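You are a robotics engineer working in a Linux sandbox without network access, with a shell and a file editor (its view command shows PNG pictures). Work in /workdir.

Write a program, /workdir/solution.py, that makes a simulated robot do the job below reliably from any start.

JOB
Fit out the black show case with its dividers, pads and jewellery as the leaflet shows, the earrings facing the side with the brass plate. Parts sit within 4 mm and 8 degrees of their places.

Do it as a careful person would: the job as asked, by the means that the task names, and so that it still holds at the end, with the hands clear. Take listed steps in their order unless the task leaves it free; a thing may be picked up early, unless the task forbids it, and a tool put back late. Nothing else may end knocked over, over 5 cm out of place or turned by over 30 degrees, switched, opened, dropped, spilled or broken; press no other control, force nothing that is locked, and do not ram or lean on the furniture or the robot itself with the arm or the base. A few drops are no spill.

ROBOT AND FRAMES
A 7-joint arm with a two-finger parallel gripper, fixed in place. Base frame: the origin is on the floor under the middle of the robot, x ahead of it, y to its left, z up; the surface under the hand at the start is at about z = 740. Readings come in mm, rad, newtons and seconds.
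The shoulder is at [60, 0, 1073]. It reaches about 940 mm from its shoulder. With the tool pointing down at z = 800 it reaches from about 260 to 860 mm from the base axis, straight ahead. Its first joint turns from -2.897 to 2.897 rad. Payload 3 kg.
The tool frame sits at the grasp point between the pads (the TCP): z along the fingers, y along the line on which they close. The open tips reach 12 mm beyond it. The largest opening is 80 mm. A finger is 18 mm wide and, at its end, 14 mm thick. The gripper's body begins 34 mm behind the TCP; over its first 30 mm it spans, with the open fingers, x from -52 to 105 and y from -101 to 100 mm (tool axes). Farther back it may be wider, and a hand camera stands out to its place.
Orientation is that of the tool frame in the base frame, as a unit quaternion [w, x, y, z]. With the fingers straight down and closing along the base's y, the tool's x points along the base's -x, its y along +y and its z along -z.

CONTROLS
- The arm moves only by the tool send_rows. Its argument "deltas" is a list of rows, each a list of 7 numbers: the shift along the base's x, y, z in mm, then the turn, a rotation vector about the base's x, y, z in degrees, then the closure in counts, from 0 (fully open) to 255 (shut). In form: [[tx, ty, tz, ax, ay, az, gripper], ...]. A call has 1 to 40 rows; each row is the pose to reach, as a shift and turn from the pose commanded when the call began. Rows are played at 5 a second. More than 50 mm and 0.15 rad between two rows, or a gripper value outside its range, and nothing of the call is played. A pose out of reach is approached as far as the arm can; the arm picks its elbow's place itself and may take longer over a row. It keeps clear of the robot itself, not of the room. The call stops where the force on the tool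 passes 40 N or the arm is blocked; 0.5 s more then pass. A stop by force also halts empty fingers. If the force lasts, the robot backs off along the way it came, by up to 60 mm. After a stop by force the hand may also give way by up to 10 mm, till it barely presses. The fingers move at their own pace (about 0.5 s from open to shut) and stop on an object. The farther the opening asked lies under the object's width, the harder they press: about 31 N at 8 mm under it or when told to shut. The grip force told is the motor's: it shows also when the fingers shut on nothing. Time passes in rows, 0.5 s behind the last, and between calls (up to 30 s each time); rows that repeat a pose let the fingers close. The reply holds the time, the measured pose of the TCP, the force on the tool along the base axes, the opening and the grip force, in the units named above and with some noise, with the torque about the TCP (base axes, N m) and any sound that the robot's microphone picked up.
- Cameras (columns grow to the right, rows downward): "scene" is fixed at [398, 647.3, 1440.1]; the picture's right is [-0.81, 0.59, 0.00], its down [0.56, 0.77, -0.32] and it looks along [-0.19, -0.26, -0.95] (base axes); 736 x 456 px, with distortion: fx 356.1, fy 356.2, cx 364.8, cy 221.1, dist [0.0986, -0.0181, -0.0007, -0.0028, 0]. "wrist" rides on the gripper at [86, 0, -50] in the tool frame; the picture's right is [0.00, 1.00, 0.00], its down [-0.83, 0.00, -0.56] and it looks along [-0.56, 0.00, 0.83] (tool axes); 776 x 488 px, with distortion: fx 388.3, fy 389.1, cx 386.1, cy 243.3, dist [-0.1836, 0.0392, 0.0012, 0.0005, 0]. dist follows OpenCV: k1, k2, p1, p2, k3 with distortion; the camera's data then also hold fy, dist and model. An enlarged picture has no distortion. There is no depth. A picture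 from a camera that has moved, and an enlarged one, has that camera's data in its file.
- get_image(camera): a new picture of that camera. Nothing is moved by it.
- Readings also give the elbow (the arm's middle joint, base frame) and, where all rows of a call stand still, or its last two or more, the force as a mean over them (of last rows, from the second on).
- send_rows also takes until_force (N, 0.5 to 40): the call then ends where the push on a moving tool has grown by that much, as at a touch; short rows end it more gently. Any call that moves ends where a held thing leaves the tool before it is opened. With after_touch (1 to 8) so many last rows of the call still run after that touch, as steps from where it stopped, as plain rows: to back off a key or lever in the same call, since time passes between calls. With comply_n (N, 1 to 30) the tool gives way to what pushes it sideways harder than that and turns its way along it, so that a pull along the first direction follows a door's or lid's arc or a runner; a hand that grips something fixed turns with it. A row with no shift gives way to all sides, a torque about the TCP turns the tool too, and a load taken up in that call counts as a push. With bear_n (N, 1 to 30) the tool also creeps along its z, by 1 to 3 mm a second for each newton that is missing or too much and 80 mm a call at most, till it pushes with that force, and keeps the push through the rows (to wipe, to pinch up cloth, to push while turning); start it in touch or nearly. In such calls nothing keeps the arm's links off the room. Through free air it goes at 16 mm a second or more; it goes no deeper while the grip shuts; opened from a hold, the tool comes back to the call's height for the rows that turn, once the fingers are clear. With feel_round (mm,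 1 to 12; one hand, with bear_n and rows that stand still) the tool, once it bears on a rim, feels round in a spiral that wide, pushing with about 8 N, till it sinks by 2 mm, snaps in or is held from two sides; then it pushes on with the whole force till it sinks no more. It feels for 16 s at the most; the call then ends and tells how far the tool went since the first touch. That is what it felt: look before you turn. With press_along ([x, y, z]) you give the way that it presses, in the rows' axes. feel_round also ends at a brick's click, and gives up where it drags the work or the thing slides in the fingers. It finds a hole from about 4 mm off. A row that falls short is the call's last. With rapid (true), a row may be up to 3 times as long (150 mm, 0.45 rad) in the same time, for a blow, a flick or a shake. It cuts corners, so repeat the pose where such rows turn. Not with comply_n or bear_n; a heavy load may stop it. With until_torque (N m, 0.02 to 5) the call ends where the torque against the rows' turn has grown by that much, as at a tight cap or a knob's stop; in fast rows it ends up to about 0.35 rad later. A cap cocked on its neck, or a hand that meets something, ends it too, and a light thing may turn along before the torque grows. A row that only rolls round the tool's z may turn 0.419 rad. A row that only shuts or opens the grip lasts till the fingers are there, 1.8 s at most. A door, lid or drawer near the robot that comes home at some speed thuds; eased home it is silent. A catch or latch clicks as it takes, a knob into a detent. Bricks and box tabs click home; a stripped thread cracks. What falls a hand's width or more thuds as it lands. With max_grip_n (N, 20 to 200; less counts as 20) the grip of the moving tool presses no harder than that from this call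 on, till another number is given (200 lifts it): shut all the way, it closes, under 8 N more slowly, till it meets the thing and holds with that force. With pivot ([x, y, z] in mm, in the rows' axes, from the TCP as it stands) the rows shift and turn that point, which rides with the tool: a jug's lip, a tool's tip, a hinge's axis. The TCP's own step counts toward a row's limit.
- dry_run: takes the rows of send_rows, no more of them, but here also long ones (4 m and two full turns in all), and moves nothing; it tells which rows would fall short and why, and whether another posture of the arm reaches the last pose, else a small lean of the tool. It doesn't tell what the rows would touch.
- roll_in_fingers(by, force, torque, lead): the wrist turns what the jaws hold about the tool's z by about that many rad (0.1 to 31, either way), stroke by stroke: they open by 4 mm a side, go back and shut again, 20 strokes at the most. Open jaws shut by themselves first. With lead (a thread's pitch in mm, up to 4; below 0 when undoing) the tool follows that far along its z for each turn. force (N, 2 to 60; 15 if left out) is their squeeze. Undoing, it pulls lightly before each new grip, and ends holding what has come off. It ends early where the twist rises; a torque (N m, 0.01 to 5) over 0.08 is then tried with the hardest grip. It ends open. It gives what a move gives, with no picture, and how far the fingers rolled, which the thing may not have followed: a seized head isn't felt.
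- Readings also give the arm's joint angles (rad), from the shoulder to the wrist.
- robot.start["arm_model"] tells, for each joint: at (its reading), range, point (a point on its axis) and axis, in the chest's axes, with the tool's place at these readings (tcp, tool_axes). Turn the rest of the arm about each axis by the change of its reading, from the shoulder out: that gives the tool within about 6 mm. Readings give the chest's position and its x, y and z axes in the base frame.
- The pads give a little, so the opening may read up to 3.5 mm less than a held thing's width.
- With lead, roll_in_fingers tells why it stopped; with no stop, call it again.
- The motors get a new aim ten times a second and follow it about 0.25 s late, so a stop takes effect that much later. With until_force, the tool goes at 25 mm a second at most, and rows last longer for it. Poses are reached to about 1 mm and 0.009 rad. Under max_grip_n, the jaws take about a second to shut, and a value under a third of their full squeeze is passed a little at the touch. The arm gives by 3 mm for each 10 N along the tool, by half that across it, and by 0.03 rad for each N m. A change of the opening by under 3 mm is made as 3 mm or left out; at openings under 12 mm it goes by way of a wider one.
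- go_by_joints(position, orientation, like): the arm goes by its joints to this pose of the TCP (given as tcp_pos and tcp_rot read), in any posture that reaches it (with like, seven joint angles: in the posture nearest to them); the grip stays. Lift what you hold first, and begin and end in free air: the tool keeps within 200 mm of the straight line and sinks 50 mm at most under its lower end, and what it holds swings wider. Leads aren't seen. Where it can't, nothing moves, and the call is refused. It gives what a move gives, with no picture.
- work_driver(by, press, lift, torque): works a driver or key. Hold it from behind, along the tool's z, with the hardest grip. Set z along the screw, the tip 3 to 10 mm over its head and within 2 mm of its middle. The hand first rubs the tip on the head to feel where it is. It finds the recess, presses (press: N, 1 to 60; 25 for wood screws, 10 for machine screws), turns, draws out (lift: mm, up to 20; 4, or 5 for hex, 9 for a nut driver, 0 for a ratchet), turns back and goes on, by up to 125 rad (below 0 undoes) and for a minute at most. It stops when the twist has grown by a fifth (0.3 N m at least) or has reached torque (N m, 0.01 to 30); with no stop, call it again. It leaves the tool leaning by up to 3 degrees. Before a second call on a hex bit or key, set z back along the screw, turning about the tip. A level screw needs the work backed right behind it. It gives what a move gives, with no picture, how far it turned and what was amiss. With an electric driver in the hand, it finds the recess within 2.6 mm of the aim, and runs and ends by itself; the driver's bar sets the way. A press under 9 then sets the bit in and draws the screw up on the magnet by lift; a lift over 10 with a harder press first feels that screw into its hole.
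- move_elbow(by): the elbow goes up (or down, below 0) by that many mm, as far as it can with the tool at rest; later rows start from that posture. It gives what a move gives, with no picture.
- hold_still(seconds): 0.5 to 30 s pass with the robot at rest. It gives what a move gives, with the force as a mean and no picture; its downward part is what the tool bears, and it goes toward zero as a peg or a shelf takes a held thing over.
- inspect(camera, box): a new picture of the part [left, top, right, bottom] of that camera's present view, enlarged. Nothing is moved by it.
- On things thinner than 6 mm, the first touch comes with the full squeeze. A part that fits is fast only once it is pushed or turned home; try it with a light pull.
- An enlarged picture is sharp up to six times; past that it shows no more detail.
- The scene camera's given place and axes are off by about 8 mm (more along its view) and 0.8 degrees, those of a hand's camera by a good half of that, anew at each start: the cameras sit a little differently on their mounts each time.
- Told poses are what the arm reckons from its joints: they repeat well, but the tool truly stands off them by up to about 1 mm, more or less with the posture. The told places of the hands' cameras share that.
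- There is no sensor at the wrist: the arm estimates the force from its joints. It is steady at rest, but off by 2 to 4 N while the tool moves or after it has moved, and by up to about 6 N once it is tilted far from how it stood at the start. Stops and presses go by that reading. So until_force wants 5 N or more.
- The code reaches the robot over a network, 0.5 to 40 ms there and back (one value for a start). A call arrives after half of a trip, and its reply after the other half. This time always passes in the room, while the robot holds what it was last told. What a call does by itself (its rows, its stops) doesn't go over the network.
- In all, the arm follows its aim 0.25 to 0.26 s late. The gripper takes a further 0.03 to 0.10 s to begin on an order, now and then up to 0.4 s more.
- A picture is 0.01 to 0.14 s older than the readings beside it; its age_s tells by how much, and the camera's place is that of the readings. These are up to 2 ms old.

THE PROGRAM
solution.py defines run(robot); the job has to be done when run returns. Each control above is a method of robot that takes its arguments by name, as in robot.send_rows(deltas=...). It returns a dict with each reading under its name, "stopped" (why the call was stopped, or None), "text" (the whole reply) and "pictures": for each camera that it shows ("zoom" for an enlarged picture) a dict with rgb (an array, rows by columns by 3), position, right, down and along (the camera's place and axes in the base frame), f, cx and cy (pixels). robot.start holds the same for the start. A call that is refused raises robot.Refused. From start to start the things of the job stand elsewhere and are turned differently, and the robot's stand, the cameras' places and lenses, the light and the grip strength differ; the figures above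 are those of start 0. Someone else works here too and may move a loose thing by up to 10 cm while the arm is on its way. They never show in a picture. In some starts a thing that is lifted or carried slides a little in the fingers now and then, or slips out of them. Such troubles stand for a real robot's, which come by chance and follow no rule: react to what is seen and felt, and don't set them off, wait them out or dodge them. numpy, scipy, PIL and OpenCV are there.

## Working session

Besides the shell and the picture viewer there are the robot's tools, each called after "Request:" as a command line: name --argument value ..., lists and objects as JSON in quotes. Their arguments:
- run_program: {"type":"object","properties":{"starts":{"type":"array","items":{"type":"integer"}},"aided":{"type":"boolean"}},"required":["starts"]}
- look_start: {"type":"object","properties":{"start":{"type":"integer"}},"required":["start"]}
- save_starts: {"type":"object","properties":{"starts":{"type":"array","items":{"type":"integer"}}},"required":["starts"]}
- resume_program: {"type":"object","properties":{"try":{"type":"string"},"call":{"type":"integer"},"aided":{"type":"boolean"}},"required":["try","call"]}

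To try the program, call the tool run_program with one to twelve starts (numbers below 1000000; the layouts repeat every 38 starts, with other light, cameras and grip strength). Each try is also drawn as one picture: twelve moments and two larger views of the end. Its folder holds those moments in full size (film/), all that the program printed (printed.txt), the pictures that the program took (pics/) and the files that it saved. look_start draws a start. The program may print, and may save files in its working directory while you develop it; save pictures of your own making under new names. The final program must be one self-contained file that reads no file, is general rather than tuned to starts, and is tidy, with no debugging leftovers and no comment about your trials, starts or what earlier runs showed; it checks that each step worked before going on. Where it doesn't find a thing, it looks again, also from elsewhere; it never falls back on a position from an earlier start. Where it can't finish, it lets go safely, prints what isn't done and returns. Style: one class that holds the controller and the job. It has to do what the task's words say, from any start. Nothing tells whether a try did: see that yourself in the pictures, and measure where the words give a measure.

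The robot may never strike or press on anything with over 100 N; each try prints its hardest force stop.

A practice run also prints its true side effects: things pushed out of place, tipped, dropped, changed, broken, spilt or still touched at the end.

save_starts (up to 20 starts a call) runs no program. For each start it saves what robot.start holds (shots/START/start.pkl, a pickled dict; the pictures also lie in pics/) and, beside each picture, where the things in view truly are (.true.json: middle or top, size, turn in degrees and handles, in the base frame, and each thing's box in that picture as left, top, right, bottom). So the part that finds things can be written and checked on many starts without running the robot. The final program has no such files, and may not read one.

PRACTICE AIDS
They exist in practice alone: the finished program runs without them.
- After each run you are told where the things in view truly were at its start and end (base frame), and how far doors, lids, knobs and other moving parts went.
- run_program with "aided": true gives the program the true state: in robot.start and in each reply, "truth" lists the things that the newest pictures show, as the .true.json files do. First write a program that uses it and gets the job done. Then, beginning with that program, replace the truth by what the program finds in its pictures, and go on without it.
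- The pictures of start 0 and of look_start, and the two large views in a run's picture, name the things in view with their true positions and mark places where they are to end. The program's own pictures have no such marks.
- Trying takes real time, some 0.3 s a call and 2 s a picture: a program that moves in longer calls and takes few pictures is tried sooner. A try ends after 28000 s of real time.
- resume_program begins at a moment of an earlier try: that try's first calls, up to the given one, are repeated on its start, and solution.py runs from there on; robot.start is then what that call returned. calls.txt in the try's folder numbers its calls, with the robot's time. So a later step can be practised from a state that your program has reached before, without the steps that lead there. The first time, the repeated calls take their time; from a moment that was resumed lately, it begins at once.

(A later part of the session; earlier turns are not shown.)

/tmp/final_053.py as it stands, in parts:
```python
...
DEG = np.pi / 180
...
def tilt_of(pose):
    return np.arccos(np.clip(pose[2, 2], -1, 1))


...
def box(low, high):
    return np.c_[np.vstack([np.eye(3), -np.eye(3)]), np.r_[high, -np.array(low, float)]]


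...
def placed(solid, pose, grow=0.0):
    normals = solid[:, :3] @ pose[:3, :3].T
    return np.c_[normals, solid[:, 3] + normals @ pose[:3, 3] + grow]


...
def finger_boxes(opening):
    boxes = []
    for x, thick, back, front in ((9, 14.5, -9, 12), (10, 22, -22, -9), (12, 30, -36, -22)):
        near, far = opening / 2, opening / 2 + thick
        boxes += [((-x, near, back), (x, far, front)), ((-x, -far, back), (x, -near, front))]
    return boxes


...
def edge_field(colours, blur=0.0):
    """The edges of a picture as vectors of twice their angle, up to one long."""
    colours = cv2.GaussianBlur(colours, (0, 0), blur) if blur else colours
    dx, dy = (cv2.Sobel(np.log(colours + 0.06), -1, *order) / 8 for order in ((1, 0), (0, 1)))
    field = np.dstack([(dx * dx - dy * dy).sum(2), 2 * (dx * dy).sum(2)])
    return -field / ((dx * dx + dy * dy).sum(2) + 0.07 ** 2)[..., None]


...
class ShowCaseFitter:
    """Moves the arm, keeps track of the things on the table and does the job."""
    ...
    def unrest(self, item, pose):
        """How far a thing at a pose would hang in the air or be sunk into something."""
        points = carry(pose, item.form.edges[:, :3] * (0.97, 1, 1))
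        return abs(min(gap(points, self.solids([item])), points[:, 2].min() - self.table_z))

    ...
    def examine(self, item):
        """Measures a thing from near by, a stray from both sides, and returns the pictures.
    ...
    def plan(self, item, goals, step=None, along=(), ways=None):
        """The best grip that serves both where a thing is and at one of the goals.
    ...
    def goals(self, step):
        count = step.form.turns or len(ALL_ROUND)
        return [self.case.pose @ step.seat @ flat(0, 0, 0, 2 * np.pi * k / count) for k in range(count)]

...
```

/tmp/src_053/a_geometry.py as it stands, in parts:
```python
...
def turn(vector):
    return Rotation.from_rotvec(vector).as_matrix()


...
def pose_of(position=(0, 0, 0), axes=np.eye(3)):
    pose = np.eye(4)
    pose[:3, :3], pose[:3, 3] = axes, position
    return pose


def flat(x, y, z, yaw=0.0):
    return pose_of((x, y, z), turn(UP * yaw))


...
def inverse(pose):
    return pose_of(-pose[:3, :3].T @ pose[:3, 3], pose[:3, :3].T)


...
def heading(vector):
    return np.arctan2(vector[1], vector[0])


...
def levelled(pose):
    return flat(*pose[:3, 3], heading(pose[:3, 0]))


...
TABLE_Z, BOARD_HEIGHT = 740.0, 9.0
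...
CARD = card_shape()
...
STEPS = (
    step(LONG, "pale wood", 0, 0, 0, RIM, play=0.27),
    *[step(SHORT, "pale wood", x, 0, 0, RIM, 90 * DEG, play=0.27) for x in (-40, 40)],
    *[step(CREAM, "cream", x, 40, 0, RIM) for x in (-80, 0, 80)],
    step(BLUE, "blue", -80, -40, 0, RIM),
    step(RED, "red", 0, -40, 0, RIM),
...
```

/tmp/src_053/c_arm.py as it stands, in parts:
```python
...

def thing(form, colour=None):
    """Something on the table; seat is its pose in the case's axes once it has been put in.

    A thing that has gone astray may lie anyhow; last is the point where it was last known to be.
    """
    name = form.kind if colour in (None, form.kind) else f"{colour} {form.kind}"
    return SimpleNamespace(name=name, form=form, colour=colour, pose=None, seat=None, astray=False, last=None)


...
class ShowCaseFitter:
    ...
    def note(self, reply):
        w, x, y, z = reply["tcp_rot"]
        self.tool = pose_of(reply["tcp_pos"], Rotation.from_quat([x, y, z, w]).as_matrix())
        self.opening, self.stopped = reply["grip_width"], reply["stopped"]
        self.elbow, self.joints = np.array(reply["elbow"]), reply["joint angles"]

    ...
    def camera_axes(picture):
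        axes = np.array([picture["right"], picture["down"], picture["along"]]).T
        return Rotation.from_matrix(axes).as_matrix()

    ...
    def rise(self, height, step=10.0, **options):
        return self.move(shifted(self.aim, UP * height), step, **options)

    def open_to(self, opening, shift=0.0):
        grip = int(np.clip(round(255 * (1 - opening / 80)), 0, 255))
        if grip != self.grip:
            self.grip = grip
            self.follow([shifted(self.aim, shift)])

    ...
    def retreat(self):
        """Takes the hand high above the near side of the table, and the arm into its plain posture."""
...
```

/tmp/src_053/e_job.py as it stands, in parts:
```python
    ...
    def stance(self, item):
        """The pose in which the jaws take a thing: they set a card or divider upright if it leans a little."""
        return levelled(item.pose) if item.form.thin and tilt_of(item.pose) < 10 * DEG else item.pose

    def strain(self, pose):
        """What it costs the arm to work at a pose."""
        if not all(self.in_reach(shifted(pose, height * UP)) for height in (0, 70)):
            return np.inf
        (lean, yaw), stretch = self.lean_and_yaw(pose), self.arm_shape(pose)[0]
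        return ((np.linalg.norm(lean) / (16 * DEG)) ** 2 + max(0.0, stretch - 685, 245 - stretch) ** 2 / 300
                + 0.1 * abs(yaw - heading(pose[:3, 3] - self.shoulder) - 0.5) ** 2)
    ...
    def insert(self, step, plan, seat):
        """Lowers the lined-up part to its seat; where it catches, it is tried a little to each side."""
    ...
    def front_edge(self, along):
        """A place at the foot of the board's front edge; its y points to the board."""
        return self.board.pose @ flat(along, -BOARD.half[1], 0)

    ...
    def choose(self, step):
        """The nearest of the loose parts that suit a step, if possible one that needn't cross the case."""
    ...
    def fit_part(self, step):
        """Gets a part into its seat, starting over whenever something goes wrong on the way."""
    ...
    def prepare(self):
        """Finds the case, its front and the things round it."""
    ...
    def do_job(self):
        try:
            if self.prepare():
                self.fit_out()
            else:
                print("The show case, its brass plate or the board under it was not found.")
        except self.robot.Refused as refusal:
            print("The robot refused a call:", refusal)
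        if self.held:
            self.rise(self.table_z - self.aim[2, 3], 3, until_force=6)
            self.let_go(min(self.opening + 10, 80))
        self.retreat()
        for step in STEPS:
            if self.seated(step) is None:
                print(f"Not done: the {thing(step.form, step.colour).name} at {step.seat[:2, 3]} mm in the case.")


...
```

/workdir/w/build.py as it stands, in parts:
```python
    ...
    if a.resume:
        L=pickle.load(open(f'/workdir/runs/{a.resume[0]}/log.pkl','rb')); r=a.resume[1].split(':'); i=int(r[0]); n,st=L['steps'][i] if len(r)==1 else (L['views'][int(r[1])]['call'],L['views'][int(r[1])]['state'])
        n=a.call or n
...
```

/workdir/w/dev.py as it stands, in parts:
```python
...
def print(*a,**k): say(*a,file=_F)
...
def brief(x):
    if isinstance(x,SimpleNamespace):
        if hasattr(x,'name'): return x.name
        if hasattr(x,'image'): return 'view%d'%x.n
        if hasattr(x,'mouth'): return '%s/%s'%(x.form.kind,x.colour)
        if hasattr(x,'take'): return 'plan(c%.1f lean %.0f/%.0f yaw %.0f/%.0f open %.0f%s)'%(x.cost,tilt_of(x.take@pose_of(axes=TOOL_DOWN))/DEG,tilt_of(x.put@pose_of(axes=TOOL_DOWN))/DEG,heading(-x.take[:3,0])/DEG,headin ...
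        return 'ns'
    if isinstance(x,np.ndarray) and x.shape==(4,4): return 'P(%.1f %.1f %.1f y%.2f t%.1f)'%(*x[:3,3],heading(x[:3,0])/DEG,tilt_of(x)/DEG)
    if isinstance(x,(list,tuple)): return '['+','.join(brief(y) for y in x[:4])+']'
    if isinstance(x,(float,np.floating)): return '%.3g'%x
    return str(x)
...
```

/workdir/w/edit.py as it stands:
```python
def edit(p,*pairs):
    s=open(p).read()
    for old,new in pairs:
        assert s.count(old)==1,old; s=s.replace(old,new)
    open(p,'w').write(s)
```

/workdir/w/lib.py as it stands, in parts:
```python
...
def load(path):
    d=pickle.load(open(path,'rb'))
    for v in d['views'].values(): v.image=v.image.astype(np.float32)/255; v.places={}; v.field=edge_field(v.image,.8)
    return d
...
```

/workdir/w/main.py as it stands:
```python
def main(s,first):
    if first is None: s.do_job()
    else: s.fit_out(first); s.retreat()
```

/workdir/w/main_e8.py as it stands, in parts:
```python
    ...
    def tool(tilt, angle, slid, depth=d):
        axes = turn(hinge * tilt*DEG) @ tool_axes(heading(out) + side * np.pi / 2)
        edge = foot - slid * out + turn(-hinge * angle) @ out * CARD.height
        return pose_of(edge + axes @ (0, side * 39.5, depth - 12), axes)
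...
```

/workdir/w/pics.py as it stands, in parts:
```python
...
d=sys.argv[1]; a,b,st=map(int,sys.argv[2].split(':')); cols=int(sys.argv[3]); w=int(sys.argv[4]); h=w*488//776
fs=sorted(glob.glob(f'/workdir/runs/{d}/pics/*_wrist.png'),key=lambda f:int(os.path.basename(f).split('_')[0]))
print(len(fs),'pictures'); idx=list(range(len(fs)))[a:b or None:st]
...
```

View /workdir/w/m.png

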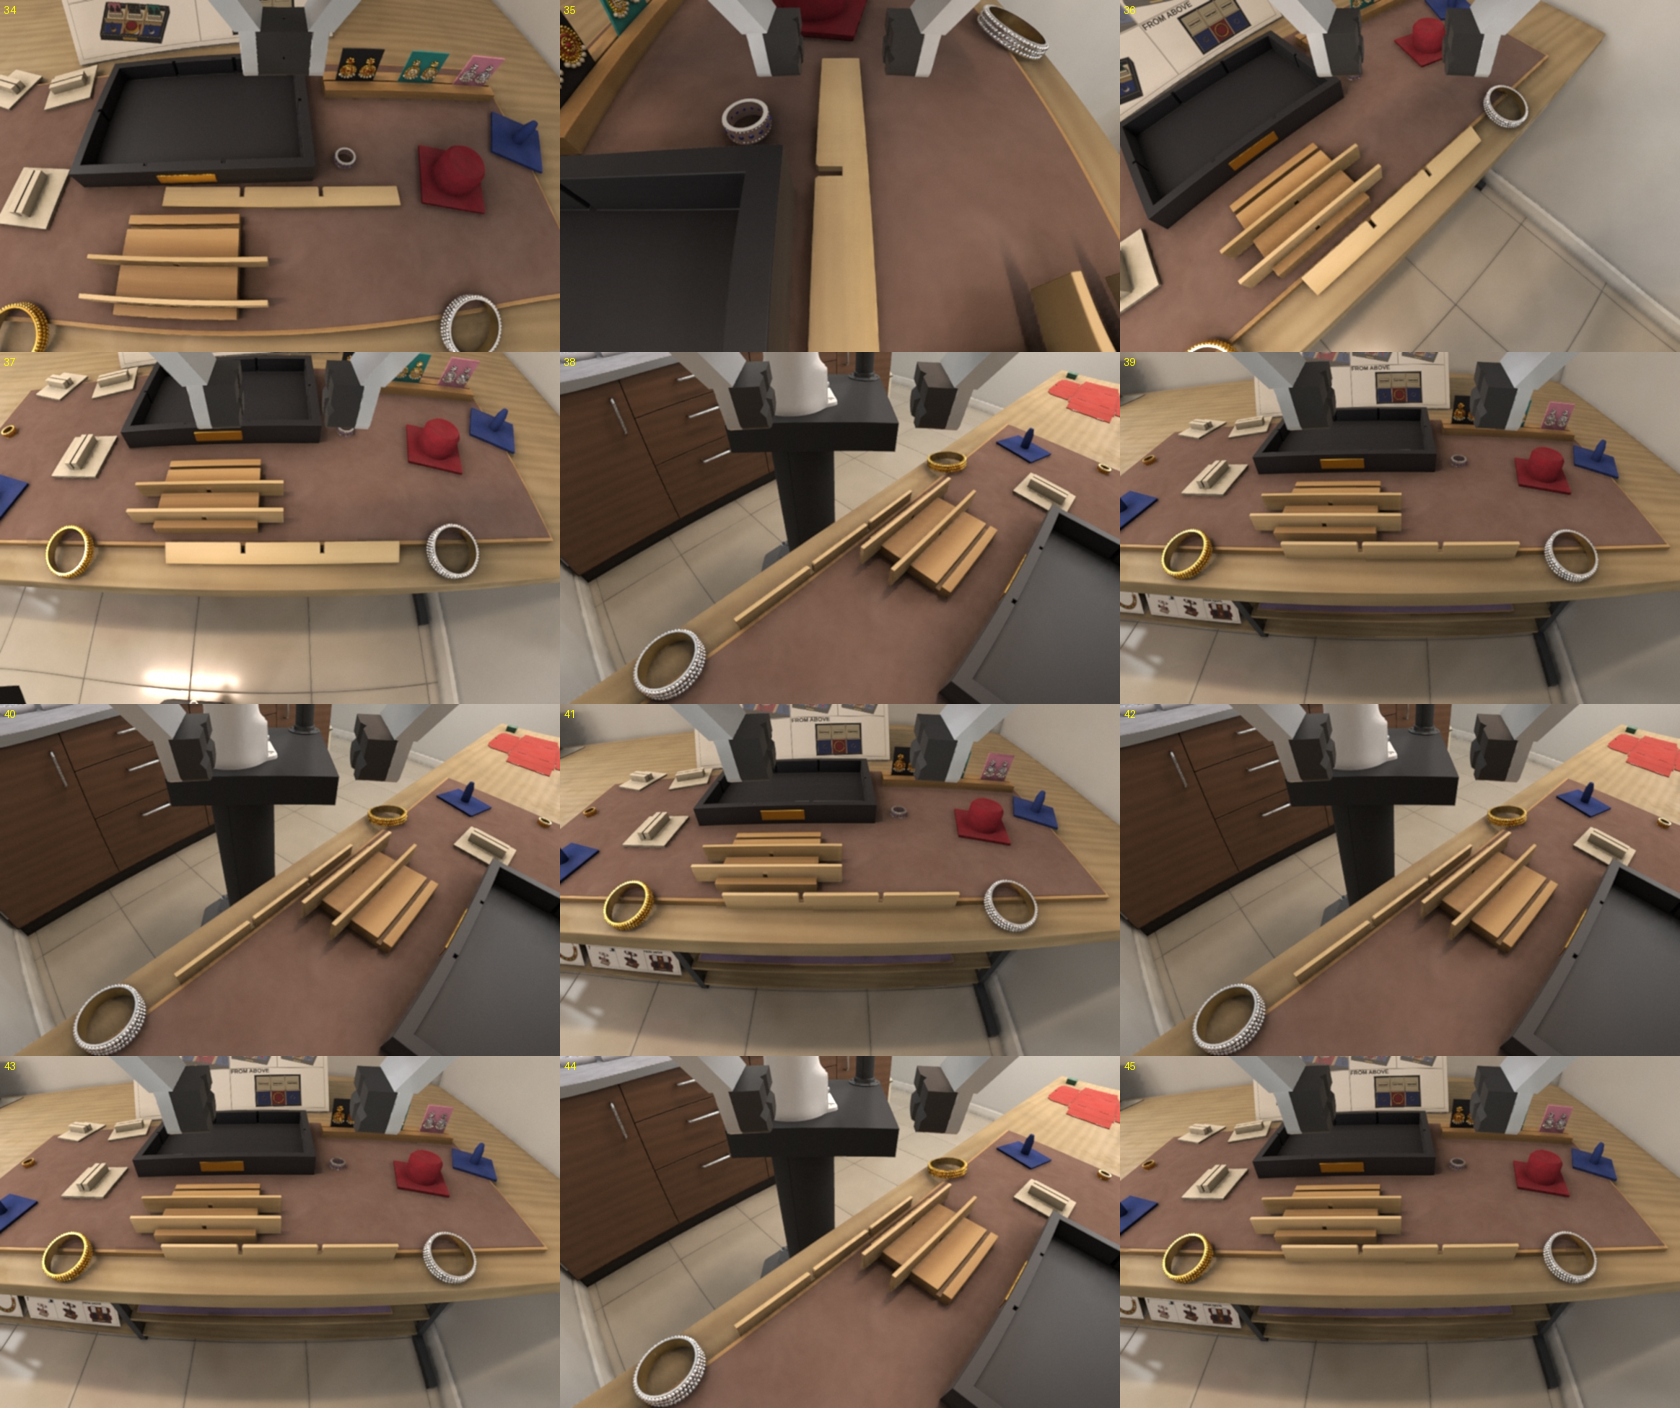

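```bash
cd /workdir && cat > w/main_3.py <<'EOF'
def main(s,first):
    s.rise(20); s.open_to(80); s.retreat(); s.facing=-0.0+heading(np.array([608-60.,325.,0]))
    print(s.prepare(), s.table_z, [(x.name,brief(x.pose)) for x in s.things])
    it=s.choose(STEPS[0]); it.astray=True; it.last=np.array([497,101,751.])
    lie=inverse(s.front_edge(0))@flat(497,101,740)
    it.pose=s.front_edge(lie[0,3])@flat(0,-2,0)
    ex=s.examine
    def e(item):
        r=ex(item); print('   pose',brief(item.pose),brief(inverse(s.front_edge(0))@item.pose) if item.pose is not None else None); return r
    s.examine=e
    s.fit_part(STEPS[0])
EOF
python w/build.py --limit 110 --main w/main_3.py --loud "take put_in plan topple check_seat drag_divider stand_up push_upright examine bring_nearer"
```

```text
(no output)
```

Request:
resume_program --try "053_start3006" --call 231

```text
start 3006: the program crashed; ended at 543 s after 0 calls; force stops 0; side effects: none; picture: runs/054_start3006/film.png
truly, at the start (base frame, mm): black show case middle [608.0, 325.0, 764.0], turned -45.0 degrees; long divider middle [509.0, 226.0, 765.0], turned -45.0 degrees; short divider middle [484.0, 202.0, 765.0], turned -45.0 degrees; short divider middle [460.0, 177.0, 765.0], turned -45.0 degrees; cream slotted pad middle [515.0, 535.0, 758.0], turned -33.0 degrees; pink earring card middle [899.0, 100.0, 785.0], turned -45.0 degrees; cream slotted pad middle [438.0, 631.0, 758.0], turned -67.0 degrees; black earring card middle [778.0, 220.0, 785.0], turned -45.0 degrees; cream slotted pad middle [400.0, 391.0, 758.0], turned 40.0 degrees; teal earring card middle [839.0, 160.0, 785.0], turned -45.0 degrees; blue finger pad middle [263.0, 430.0, 770.0], turned 28.0 degrees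; gold band ring middle [320.0, 571.0, 753.0], turned -8.0 degrees; narrow gold bangle middle [324.0, 261.0, 753.0], turned -24.0 degrees; blue finger pad middle [869.0, 6.0, 770.0], turned 108.0 degrees; silver band ring middle [680.0, 163.0, 753.0], turned -128.0 degrees; narrow silver bangle middle [619.0, -34.0, 753.0], turned -63.0 degrees
truly, at the end (base frame, mm): black show case middle [608.0, 325.0, 764.0], turned -45.0 degrees; long divider middle [497.0, 101.0, 751.0], turned -45.0 degrees; short divider middle [485.0, 202.0, 765.0], turned -45.0 degrees; short divider middle [460.0, 178.0, 765.0], turned -45.0 degrees; pink earring card middle [898.0, 99.0, 785.0], turned -45.0 degrees; black earring card middle [778.0, 220.0, 785.0], turned -45.0 degrees; cream slotted pad middle [400.0, 391.0, 758.0], turned 40.0 degrees; teal earring card middle [838.0, 159.0, 785.0], turned -45.0 degrees; blue finger pad middle [263.0, 430.0, 770.0], turned 29.0 degrees; narrow gold bangle middle [324.0, 261.0, 752.0], turned -24.0 degrees; blue finger pad middle [869.0, 6.0, 770.0], turned 108.0 degrees; silver band ring middle [680.0, 163.0, 753.0], turned -128.0 degrees; narrow silver bangle middle [619.0, -34.0, 752.0], turned -63.0 degrees; red drum pad middle [745.0, 57.0, 768.0], turned 122.0 degrees; divider holder middle [485.0, 202.0, 755.0], turned -45.0 degrees; brown work board middle [562.0, 279.0, 744.0], turned -45.0 degrees
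Traceback (most recent call last):
  File "solution.py", line 2110, in run
    s=ShowCaseFitter(R); LOG={'views':[],'fits':[],'steps':{}}; t0=time.time(); sup=[]
  File "solution.py", line 788, in __init__
    picture = robot.start["pictures"]["wrist"]
              ~~~~~~~~~~~~~~~~~~~~~~~^^^^^^^^^
KeyError: 'wrist'
```

```bash
cd /workdir && python - <<'EOF'
t=open('w/main_3.py').read()
t=t.replace("    s.rise(20);","""    r=s.robot.get_image(camera='wrist'); s.note(r); s.aim=s.tool; p=r['pictures']['wrist']
    s.mount=s.told_mount=inverse(s.tool)@pose_of(p['position'],s.camera_axes(p)); s.gain=np.ones(3,np.float32); s.table_z=TABLE_Z
    s.shoulder=np.add(r['chest position'],s.robot.start['arm_model']['point'][1])
    for x in s.things: x.pose=x.seat=None; x.astray=False
    s.rise(20);""")
open('w/main_3.py','w').write(t)
EOF
python w/build.py --limit 340 --main w/main_3.py --resume 049_start2010 0 --call 231 --loud "take put_in plan topple check_seat drag_divider stand_up push_upright examine bring_nearer"
```

```text
resume 049_start2010 call 231
```

Request:
resume_program --try "053_start3006" --call 231

```text
start 3006: the program ran to its end; ended at 543 s after 1 calls; force stops 0; side effects: none; picture: runs/055_start3006/film.png
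truly, at the start (base frame, mm): black show case middle [608.0, 325.0, 764.0], turned -45.0 degrees; long divider middle [509.0, 226.0, 765.0], turned -45.0 degrees; short divider middle [484.0, 202.0, 765.0], turned -45.0 degrees; short divider middle [460.0, 177.0, 765.0], turned -45.0 degrees; cream slotted pad middle [515.0, 535.0, 758.0], turned -33.0 degrees; pink earring card middle [899.0, 100.0, 785.0], turned -45.0 degrees; cream slotted pad middle [438.0, 631.0, 758.0], turned -67.0 degrees; black earring card middle [778.0, 220.0, 785.0], turned -45.0 degrees; cream slotted pad middle [400.0, 391.0, 758.0], turned 40.0 degrees; teal earring card middle [839.0, 160.0, 785.0], turned -45.0 degrees; blue finger pad middle [263.0, 430.0, 770.0], turned 28.0 degrees; gold band ring middle [320.0, 571.0, 753.0], turned -8.0 degrees; narrow gold bangle middle [324.0, 261.0, 753.0], turned -24.0 degrees; blue finger pad middle [869.0, 6.0, 770.0], turned 108.0 degrees; silver band ring middle [680.0, 163.0, 753.0], turned -128.0 degrees; narrow silver bangle middle [619.0, -34.0, 753.0], turned -63.0 degrees
truly, at the end (base frame, mm): black show case middle [608.0, 325.0, 764.0], turned -45.0 degrees; long divider middle [497.0, 101.0, 751.0], turned -45.0 degrees; short divider middle [485.0, 202.0, 765.0], turned -45.0 degrees; short divider middle [460.0, 178.0, 765.0], turned -45.0 degrees; pink earring card middle [898.0, 99.0, 785.0], turned -45.0 degrees; black earring card middle [778.0, 220.0, 785.0], turned -45.0 degrees; cream slotted pad middle [400.0, 391.0, 758.0], turned 40.0 degrees; teal earring card middle [838.0, 159.0, 785.0], turned -45.0 degrees; blue finger pad middle [263.0, 430.0, 770.0], turned 29.0 degrees; narrow gold bangle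 middle [324.0, 261.0, 752.0], turned -24.0 degrees; blue finger pad middle [869.0, 6.0, 770.0], turned 108.0 degrees; silver band ring middle [680.0, 163.0, 753.0], turned -128.0 degrees; narrow silver bangle middle [619.0, -34.0, 752.0], turned -63.0 degrees; red drum pad middle [745.0, 57.0, 768.0], turned 122.0 degrees; divider holder middle [485.0, 202.0, 755.0], turned -45.0 degrees; brown work board middle [562.0, 279.0, 744.0], turned -45.0 degrees
EXC KeyError('tcp_rot')
seated 0 real 1
```

```bash
cd /workdir && cp solution.py /tmp/dev_055.py; cp /tmp/final_053.py solution.py; d=$(ls -d runs/* | tail -1); cut -c1-700 $d/dev.txt | head -60
```

```text
Traceback (most recent call last):
  File "solution.py", line 2139, in run
    try: main(s,RESUME[1] if RESUME else None)
         ~~~~^^^^^^^^^^^^^^^^^^^^^^^^^^^^^^^^^
  File "solution.py", line 2146, in main
    r=s.robot.get_image(camera='wrist'); s.note(r); s.aim=s.tool; p=r['pictures']['wrist']
                                         ~~~~~~^^^
  File "solution.py", line 808, in note
    w, x, y, z = reply["tcp_rot"]
                 ~~~~~^^^^^^^^^^^
KeyError: 'tcp_rot'
end t 543 real 1
```

```bash
cd /workdir && python - <<'EOF'
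t=open('w/main_3.py').read()
t=t.replace("r=s.robot.get_image(camera='wrist'); s.note(r); s.aim=s.tool; p=r['pictures']['wrist']","r=s.robot.hold_still(seconds=0.5); s.note(r); s.aim=s.tool; p=s.robot.get_image(camera='wrist')['pictures']['wrist']")
t=t.replace("r['chest position']","r.get('chest position',s.robot.start['chest position'])")
open('w/main_3.py','w').write(t)
EOF
python w/build.py --limit 340 --main w/main_3.py --resume 049_start2010 0 --call 231 --loud "take put_in plan topple check_seat drag_divider stand_up push_upright examine bring_nearer"
```

```text
resume 049_start2010 call 231
```

Request:
resume_program --try "053_start3006" --call 231

```text
start 3006: the program ran to its end; ended at 666 s after 71 calls; force stops 0; side effects: none; picture: runs/056_start3006/film.png
truly, at the start (base frame, mm): black show case middle [608.0, 325.0, 764.0], turned -45.0 degrees; long divider middle [509.0, 226.0, 765.0], turned -45.0 degrees; short divider middle [484.0, 202.0, 765.0], turned -45.0 degrees; short divider middle [460.0, 177.0, 765.0], turned -45.0 degrees; cream slotted pad middle [515.0, 535.0, 758.0], turned -33.0 degrees; pink earring card middle [899.0, 100.0, 785.0], turned -45.0 degrees; cream slotted pad middle [438.0, 631.0, 758.0], turned -67.0 degrees; black earring card middle [778.0, 220.0, 785.0], turned -45.0 degrees; cream slotted pad middle [400.0, 391.0, 758.0], turned 40.0 degrees; teal earring card middle [839.0, 160.0, 785.0], turned -45.0 degrees; blue finger pad middle [263.0, 430.0, 770.0], turned 28.0 degrees; gold band ring middle [320.0, 571.0, 753.0], turned -8.0 degrees; narrow gold bangle middle [324.0, 261.0, 753.0], turned -24.0 degrees; blue finger pad middle [869.0, 6.0, 770.0], turned 108.0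 degrees; silver band ring middle [680.0, 163.0, 753.0], turned -128.0 degrees; narrow silver bangle middle [619.0, -34.0, 753.0], turned -63.0 degrees
truly, at the end (base frame, mm): black show case middle [608.0, 325.0, 764.0], turned -45.0 degrees; long divider middle [608.0, 326.0, 766.0], turned -45.0 degrees; short divider middle [485.0, 202.0, 765.0], turned -45.0 degrees; short divider middle [460.0, 178.0, 765.0], turned -45.0 degrees; cream slotted pad middle [515.0, 535.0, 758.0], turned -33.0 degrees; pink earring card middle [898.0, 99.0, 785.0], turned -45.0 degrees; cream slotted pad middle [438.0, 631.0, 758.0], turned -67.0 degrees; black earring card middle [778.0, 220.0, 785.0], turned -45.0 degrees; cream slotted pad middle [400.0, 391.0, 758.0], turned 40.0 degrees; teal earring card middle [838.0, 159.0, 785.0], turned -45.0 degrees; blue finger pad middle [263.0, 430.0, 770.0], turned 29.0 degrees; narrow gold bangle middle [324.0, 261.0, 752.0], turned -24.0 degrees; blue finger pad middle [869.0, 6.0, 770.0], turned 108.0 degrees; silver band ring middle [680.0, 163.0, 753.0], turned -128.0 degrees; narrow silver bangle middle [619.0, -34.0, 752.0], turned -63.0 degrees; red drum pad middle [745.0, 57.0, 768.0], turned 122.0 degrees
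seated 1 real 133
```

```bash
cd /workdir && cp /tmp/final_053.py solution.py; d=$(ls -d runs/* | tail -1); cut -c1-1000 $d/dev.txt | head -60
```

```text
      retreat P(314.4 282.0 1040.2 y-132.10 t179.9) P(314.5 282.0 1040.0 y-132.06 t180.0) [0.813,-0.483,0.023,2.64]
True 739.3995488174272 [('case', 'P(608.1 325.0 748.4 y-45.05 t0.0)'), ('cloth board', 'P(562.4 278.9 739.0 y-45.06 t0.1)'), ('leaflet', 'P(756.0 510.6 740.0 y-40.48 t0.1)'), ('wood divider holder', 'P(484.7 201.7 748.5 y134.66 t0.1)'), ('wood card holder', 'P(841.3 162.2 748.7 y134.88 t0.3)'), ('pale wood long', 'P(443.1 194.5 753.5 y134.62 t0.3)'), ('pale wood short', 'P(486.3 203.4 753.6 y134.57 t5.3)'), ('pale wood short', 'None'), ('cream', 'P(400.0 390.8 748.6 y40.32 t0.2)'), ('cream', 'P(515.1 533.9 749.2 y147.14 t0.4)'), ('cream', 'P(438.2 631.1 748.8 y-66.73 t0.4)'), ('blue', 'P(263.6 429.7 748.3 y-151.49 t0.1)'), ('red', 'P(744.4 56.8 747.9 y-148.59 t0.1)'), ('blue', 'P(869.1 5.9 747.8 y-161.59 t0.1)'), ('silver bangle', 'P(617.7 -35.6 745.5 y135.48 t6.9)'), ('gold ring', 'P(320.5 572.2 748.4 y134.97 t0.0)'), ('gold bangle', 'P(325.7 261.9 746.9 y135.83 t14.6)'), ('silver ring', 'P(679.9 162.7 748.3 y134.97 t0.0)'), ('black card', 'P(781.3 222.1 750.8 y-45.21 t4.8)'), ('teal 
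== step 0 long/pale wood call 270 t 588 real 66
   examine pale wood long -> [view9,view8] long:0.83 long:0.83 long:0.83  v9
   pose P(496.3 99.9 739.6 y-45.03 t3.3) P(80.0 -3.3 0.8 y0.04 t3.3)
   plan pale wood long long/pale wood -> plan(c0.9 lean 0/0 yaw 135/135 open 16)   v9
   take pale wood long plan(c0.9 lean 0/0 yaw 135/135 open 16) -> True long:0.79 long:0.79 long:0.79 open 3.4 v10
      held 0.783 0.783 P(0.5 0.1 -0.5 y0.04 t0.3) P(0.5 0.1 -0.8 y0.03 t0.3)
      miss [  0.09  -0.11 -33.38   0.09   0.18 -32.26]
      held 0.851 0.851 P(0.5 0.1 -0.4 y0.04 t0.2) P(0.5 0.1 -0.6 y0.03 t0.3)
      miss [ 0.01  0.48 -0.92  0.02  0.02 -0.21]
      held 0.875 0.875 P(0.5 0.1 -0.4 y0.04 t0.2) P(0.5 0.1 -0.6 y0.03 t0.2)
      miss [-0.06  0.04 -0.47 -0.06 -0.42  0.01]
   ! call 296 stopped in row 18: touch F [-0.4, 0.0, 1.8] open 3.4 at [645.2, 288.5, 776.4] 
      insert None 0.269
   put_in long/pale wood plan(c0.9 lean 0/0 yaw 135/135 open 16) -> True case:0.94 case:0.94 long:0.88 long:0.88 case:0.93 case:0.93  v13
      seat [ 0.   -0.12  0.44] 0.863 0.963
   check_seat pale wood long long/pale wood -> True case:0.93 case:0.93 long:0.96 long:0.95  v14
end t 666 real 133
```

```bash
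cd /workdir && cat runs/053_start3006/pics/004_wrist.json | head -c 900; echo; cat > w/replay.py <<'EOF'
import sys,glob,json,pickle,os
src=open(sys.argv[2] if len(sys.argv)>2 else '/tmp/final_053.py').read(); exec(src)
from PIL import Image
np.set_printoptions(precision=2,suppress=True,linewidth=200)
d='/workdir/runs/'+sys.argv[1]
fs=sorted(glob.glob(d+'/pics/*_wrist.png'))
def pic(i):
    p=json.load(open(fs[i][:-4]+'.json')); p=p.get('camera',p) if isinstance(p.get('camera'),dict) else p
    p['rgb']=np.array(Image.open(fs[i]).convert('RGB')); return p
st=pickle.load(open('/workdir/runs/049_start2010/log.pkl','rb'))['start']
class R:
    start=st; Refused=ValueError
    def dry_run(s,**k): return {'text':''}
s=ShowCaseFitter(R()); s.facing=0.8
nxt=[1]; opening=[80]
def view_of(*a,**k):
    p=pic(nxt[0]); nxt[0]+=1
    s.aim=s.tool=pose_of(p['position'],s.camera_axes(p))@inverse(s.told_mount)
    image=p['rgb'].astype(np.float32)/255*s.gain
    return SimpleNamespace(image=image,field=edge_field(image,0.8),tool=s.tool,camera=s.tool@s.mount,focal=np.array([p['f'],p.get('fy',p['f'])]),centre=np.array([p['cx'],p['cy']]),dist=p.get('dist',np.zeros(5)),places={},fingers=[placed(box(*c),s.tool,1.2) for c in finger_boxes(opening[0])])
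s.view_of=view_of
def B(x): return None if x is None else 'P(%.1f %.1f %.1f y%.2f t%.1f)'%(*x[:3,3],heading(x[:3,0])/DEG,tilt_of(x)/DEG)
print(s.prepare(),nxt,s.table_z,[(x.name,B(x.pose)) for x in s.things],flush=True)
it=s.choose(STEPS[0]); it.astray=True
lie=inverse(s.front_edge(0))@flat(497,101,740); it.pose=s.front_edge(lie[0,3])@flat(0,-2,0)
pickle.dump((s.mount,s.gain,s.table_z,s.facing,s.middle,[x.pose for x in s.things]),open('/tmp/st3006.pkl','wb'))
nxt[0]=38; opening[0]=50
bf=best_fit
def best_fit(views,form,*a,**k):
    r=bf(views,form,*a,**k); print('    ',form.kind,B(inverse(s.front_edge(0))@a[0][0]),'->',B(inverse(s.front_edge(0))@r[0]),'%.2f'%r[1],'unrest %.1f'%s.unrest(it,r[0])); return r
for k in range(3):
    v=s.examine(it); print(B(it.pose),B(inverse(s.front_edge(0))@it.pose),s.plan(it,s.goals(STEPS[0]),STEPS[0]) is not None,flush=True)
EOF
OMP_NUM_THREADS=1 timeout 400 python w/replay.py 053_start3006 2>&1 | cut -c1-1500
```

```text
{"position": [276.2, 283.6, 1211.9], "right": [-0.7158, 0.6983, 0.0036], "down": [0.6348, 0.6485, 0.42], "along": [0.2909, 0.3029, -0.9076], "f": 388.3, "cx": 386.1, "cy": 243.3, "fy": 389.1, "dist": [-0.1836, 0.0392, 0.0012, 0.0005, 0], "model": "radial", "age_s": 0.033}
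True [9] 739.0891312816286 [('case', 'P(608.9 325.6 748.1 y-45.05 t0.0)'), ('cloth board', 'P(563.0 279.5 739.1 y-45.03 t0.1)'), ('leaflet', 'P(756.8 511.3 739.9 y-40.43 t0.1)'), ('wood divider holder', 'P(485.1 201.9 747.9 y134.97 t0.1)'), ('wood card holder', 'P(842.2 162.9 748.3 y134.87 t0.2)'), ('pale wood long', 'P(509.9 226.7 753.3 y135.01 t0.1)'), ('pale wood short', 'P(460.4 177.2 752.9 y134.96 t0.2)'), ('pale wood short', 'P(486.6 203.4 753.1 y134.93 t5.4)'), ('cream', 'P(400.4 391.6 748.3 y40.28 t0.2)'), ('cream', 'P(515.5 534.6 748.8 y147.13 t0.3)'), ('cream', 'P(438.8 632.2 748.2 y-66.76 t0.3)'), ('blue', 'P(264.0 430.3 748.1 y-151.45 t0.1)'), ('red', 'P(745.3 57.2 747.6 y-148.55 t0.1)'), ('blue', 'P(869.9 6.4 747.7 y-161.64 t0.1)'), ('silver bangle', 'P(618.8 -34.8 745.7 y134.70 t5.8)'), ('gold ring', 'P(320.7 572.4 747.9 y134.47 t0.0)'), ('gold bangle', 'P(326.3 262.5 746.2 y135.34 t13.4)'), ('silver ring', 'P(681.2 163.6 748.0 y134.47 t0.0)'), ('black card', 'P(782.3 222.9 750.9 y-45.52 t4.4)'), ('teal card', 'P(842.1 162.5 750.4 y-45.16 t4.3)'), ('pink card', 'P(902.0 101.8 752.1 y-45.95 t3.1)')]
     long P(79.6 -2.0 0.0 y-0.00 t0.0) -> P(79.8 -6.3 0.6 y0.04 t11.3) 0.83 unrest 0.0
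     long P(79.6 -2.0 0.0 y-0.00 t0.0) -> P(79.5 -6.3 0.6 y0.06 t11.4) 0.83 unrest 0.1
     long P(79.4 -4.2 0.2 y0.06 t0.1) -> P(79.5 -6.3 0.6 y0.05 t11.3) 0.83 unrest 0.0
P(494.5 98.6 739.5 y-44.97 t11.3) P(79.5 -6.3 0.6 y0.05 t11.3) False
     long P(79.5 -6.3 0.6 y0.05 t11.3) -> P(79.4 -6.4 1.0 y0.13 t11.3) 0.78 unrest 0.2
     long P(79.5 -6.3 0.6 y0.05 t11.3) -> P(79.4 -6.4 0.9 y0.14 t11.3) 0.78 unrest 0.0
     long P(79.4 -4.3 0.2 y0.13 t0.1) -> P(79.4 -6.4 0.8 y0.12 t11.2) 0.78 unrest 0.0
P(494.3 98.7 739.7 y-44.90 t11.2) P(79.4 -6.4 0.8 y0.12 t11.2) False
     long P(79.4 -6.4 0.8 y0.12 t11.2) -> P(79.5 -6.4 0.3 y0.01 t11.4) 0.74 unrest 0.3
     long P(79.4 -6.4 0.8 y0.12 t11.2) -> P(79.5 -6.4 0.3 y-0.00 t11.4) 0.74 unrest 0.4
     long P(79.5 -4.2 0.2 y0.00 t0.1) -> P(79.5 -6.4 0.3 y0.00 t11.4) 0.74 unrest 0.3
P(494.4 98.7 739.3 y-45.02 t11.4) P(79.5 -6.4 0.3 y0.00 t11.4) False
```

```bash
cd /workdir && grep -n "def levelled" -A4 src/a_geometry.py; grep -n "def leans" -A4 src/a_geometry.py; cat > /tmp/ed.py <<'EOF'
import sys; sys.path.insert(0,'/workdir/w')
from edit import edit
edit('/workdir/src/e_job.py',
('''        """The pose in which the jaws take a thing: they set a card or divider upright if it leans a little."""
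        return levelled(item.pose) if item.form.thin and tilt_of(item.pose) < 10 * DEG else item.pose
''','''        """The pose in which the jaws take a thing: they set a card or divider upright if it leans a little.

        One that stands in a slot turns about its foot, a stray higher up.
        """
        if not item.form.thin or tilt_of(item.pose) > (10 if item.form is CARD else 20) * DEG:
            return item.pose
        pivot = flat(0, 0, 16 * item.astray)
        return levelled(item.pose @ pivot) @ inverse(pivot)
'''))
EOF
python /tmp/ed.py && python w/build.py --final && cp solution.py /tmp/final_057.py && cp /tmp/final_053.py solution.py && cat >> w/replay.py <<'EOF'
p=s.plan(it,s.goals(STEPS[0]),STEPS[0]); print(p.cost,p.opening,B(inverse(s.front_edge(0))@p.take))
for t in range(-20,21,5):
    it.pose=s.front_edge(80)@pose_of((0,-2.5-abs(t)*0.16,0.3),turn([-t*DEG*0.99,0,0])); p=s.plan(it,s.goals(STEPS[0]),STEPS[0]); print(t,p and (p.cost,p.opening))
EOF
OMP_NUM_THREADS=1 timeout 400 python w/replay.py 053_start3006 /tmp/final_057.py 2>&1 | grep -v "^  \|^True" | cut -c1-200
```

```text
76:def levelled(pose):
77-    return flat(*pose[:3, 3], heading(pose[:3, 0]))
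78-
79-
80-def unit(vectors):
71:def leans(pose):
72-    """Whether a fallen card or divider is propped up rather than lying level."""
73-    return abs(pose[2, 1]) < np.cos(6 * DEG) and pose[2, 3] > TABLE_Z + 6
74-
75-
P(494.5 98.6 739.5 y-44.97 t11.3) P(79.5 -6.3 0.6 y0.05 t11.3) True
P(494.3 98.7 739.7 y-44.90 t11.2) P(79.4 -6.4 0.8 y0.12 t11.2) True
P(494.4 98.7 739.3 y-45.02 t11.4) P(79.5 -6.4 0.3 y0.00 t11.4) True
1.013537174558782 16.0 P(131.5 -3.2 22.1 y0.00 t179.9)
-20 (np.float64(6.568372392588741), np.float64(16.0))
-15 (np.float64(1.1144426159989778), np.float64(16.0))
-10 (np.float64(1.0032175636695042), np.float64(16.0))
-5 (np.float64(0.9640266184655029), np.float64(16.0))
0 (np.float64(0.9550358665836405), np.float64(16.0))
5 (np.float64(0.962820469733521), np.float64(16.0))
10 (np.float64(1.0008063897796373), np.float64(16.0))
15 (np.float64(1.1108365258082382), np.float64(16.0))
20 (np.float64(6.56385555979572), np.float64(16.0))
```

```bash
cd /workdir && grep -n "\.name\b" src/*.py; cat > /tmp/ed.py <<'EOF'
import sys; sys.path.insert(0,'/workdir/w')
from edit import edit
edit('/workdir/src/c_arm.py',
('''def thing(form, colour=None):''','''PART_NAMES = {"long": "long divider", "short": "short divider", "cream": "cream slotted pad",
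              "blue": "blue finger pad", "red": "red drum pad"}


def thing(form, colour=None):'''),
('''    name = form.kind if colour in (None, form.kind) else f"{colour} {form.kind}"
''','''    name = PART_NAMES.get(form.kind, f"{colour} {form.kind}" if colour else form.kind)
'''))
edit('/workdir/src/e_job.py',
('''                print(f"Not done: the {thing(step.form, step.colour).name} at {step.seat[:2, 3]} mm in the case.")
''','''                name, (x, y) = thing(step.form, step.colour).name, step.seat[:2, 3]
                print(f"Not done: the {name} is not in its place at ({x:.0f}, {y:.0f}) mm in the case.")
'''))
EOF
python /tmp/ed.py && python w/build.py --final && cp solution.py /tmp/final_057.py && rm -rf /tmp/src_057 && cp -r src /tmp/src_057; awk 'length>120' solution.py; grep -n "dev\b" solution.py; diff /tmp/final_053.py solution.py; python - <<'EOF'
exec(open('/workdir/solution.py').read())
for step in STEPS:
    name, (x, y) = thing(step.form, step.colour).name, step.seat[:2, 3]
    print(name, f"({x:.0f}, {y:.0f})", end='; ')
EOF
sed -n 1,30p solution.py
```

```text
src/e_job.py:667:                print(f"Not done: the {thing(step.form, step.colour).name} at {step.seat[:2, 3]} mm in the case.")
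766a767,770
> PART_NAMES = {"long": "long divider", "short": "short divider", "cream": "cream slotted pad",
>               "blue": "blue finger pad", "red": "red drum pad"}
> 
> 
772c776
<     name = form.kind if colour in (None, form.kind) else f"{colour} {form.kind}"
---
>     name = PART_NAMES.get(form.kind, f"{colour} {form.kind}" if colour else form.kind)
1398,1399c1402,1409
<         """The pose in which the jaws take a thing: they set a card or divider upright if it leans a little."""
<         return levelled(item.pose) if item.form.thin and tilt_of(item.pose) < 10 * DEG else item.pose
---
>         """The pose in which the jaws take a thing: they set a card or divider upright if it leans a little.
> 
>         One that stands in a slot turns about its foot, a stray higher up.
>         """
>         if not item.form.thin or tilt_of(item.pose) > (10 if item.form is CARD else 20) * DEG:
>             return item.pose
>         pivot = flat(0, 0, 16 * item.astray)
>         return levelled(item.pose @ pivot) @ inverse(pivot)
2046c2056,2057
<                 print(f"Not done: the {thing(step.form, step.colour).name} at {step.seat[:2, 3]} mm in the case.")
---
>                 name, (x, y) = thing(step.form, step.colour).name, step.seat[:2, 3]
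>                 print(f"Not done: the {name} is not in its place at ({x:.0f}, {y:.0f}) mm in the case.")
long divider (0, 0); short divider (-40, 0); short divider (40, 0); cream slotted pad (-80, 40); cream slotted pad (0, 40); cream slotted pad (80, 40); blue finger pad (-80, -40); red drum pad (0, -40); blue finger pad (80, -40); silver bangle (0, -40); gold ring (-80, -40); gold bangle (0, -40); silver ring (80, -40); black card (0, 40); teal card (80, 40); pink card (-80, 40); """Fits out the black show case with dividers, pads and jewellery as its leaflet shows.

The parts are found with the hand camera, first by colour and outline and then by fitting the
edges of their shapes. A held part and its place are measured in one picture just before the
part goes in. Lengths are in mm and angles in rad; a pose is a 4 x 4 matrix.
"""
from contextlib import suppress
from heapq import heapify, heappop, heappush
from itertools import product
from types import SimpleNamespace

import cv2
import numpy as np
from scipy.ndimage import gaussian_filter1d
from scipy.optimize import least_squares
from scipy.spatial.transform import Rotation

DEG = np.pi / 180
UP = np.array([0.0, 0.0, 1.0])
TOOL_DOWN = np.diag([-1.0, 1.0, -1.0])


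# ---------------------------------------------------------------- poses

def turn(vector):
    return Rotation.from_rotvec(vector).as_matrix()


def turn_vector(matrix):
    return Rotation.from_matrix(matrix[:3, :3]).as_rotvec()
```

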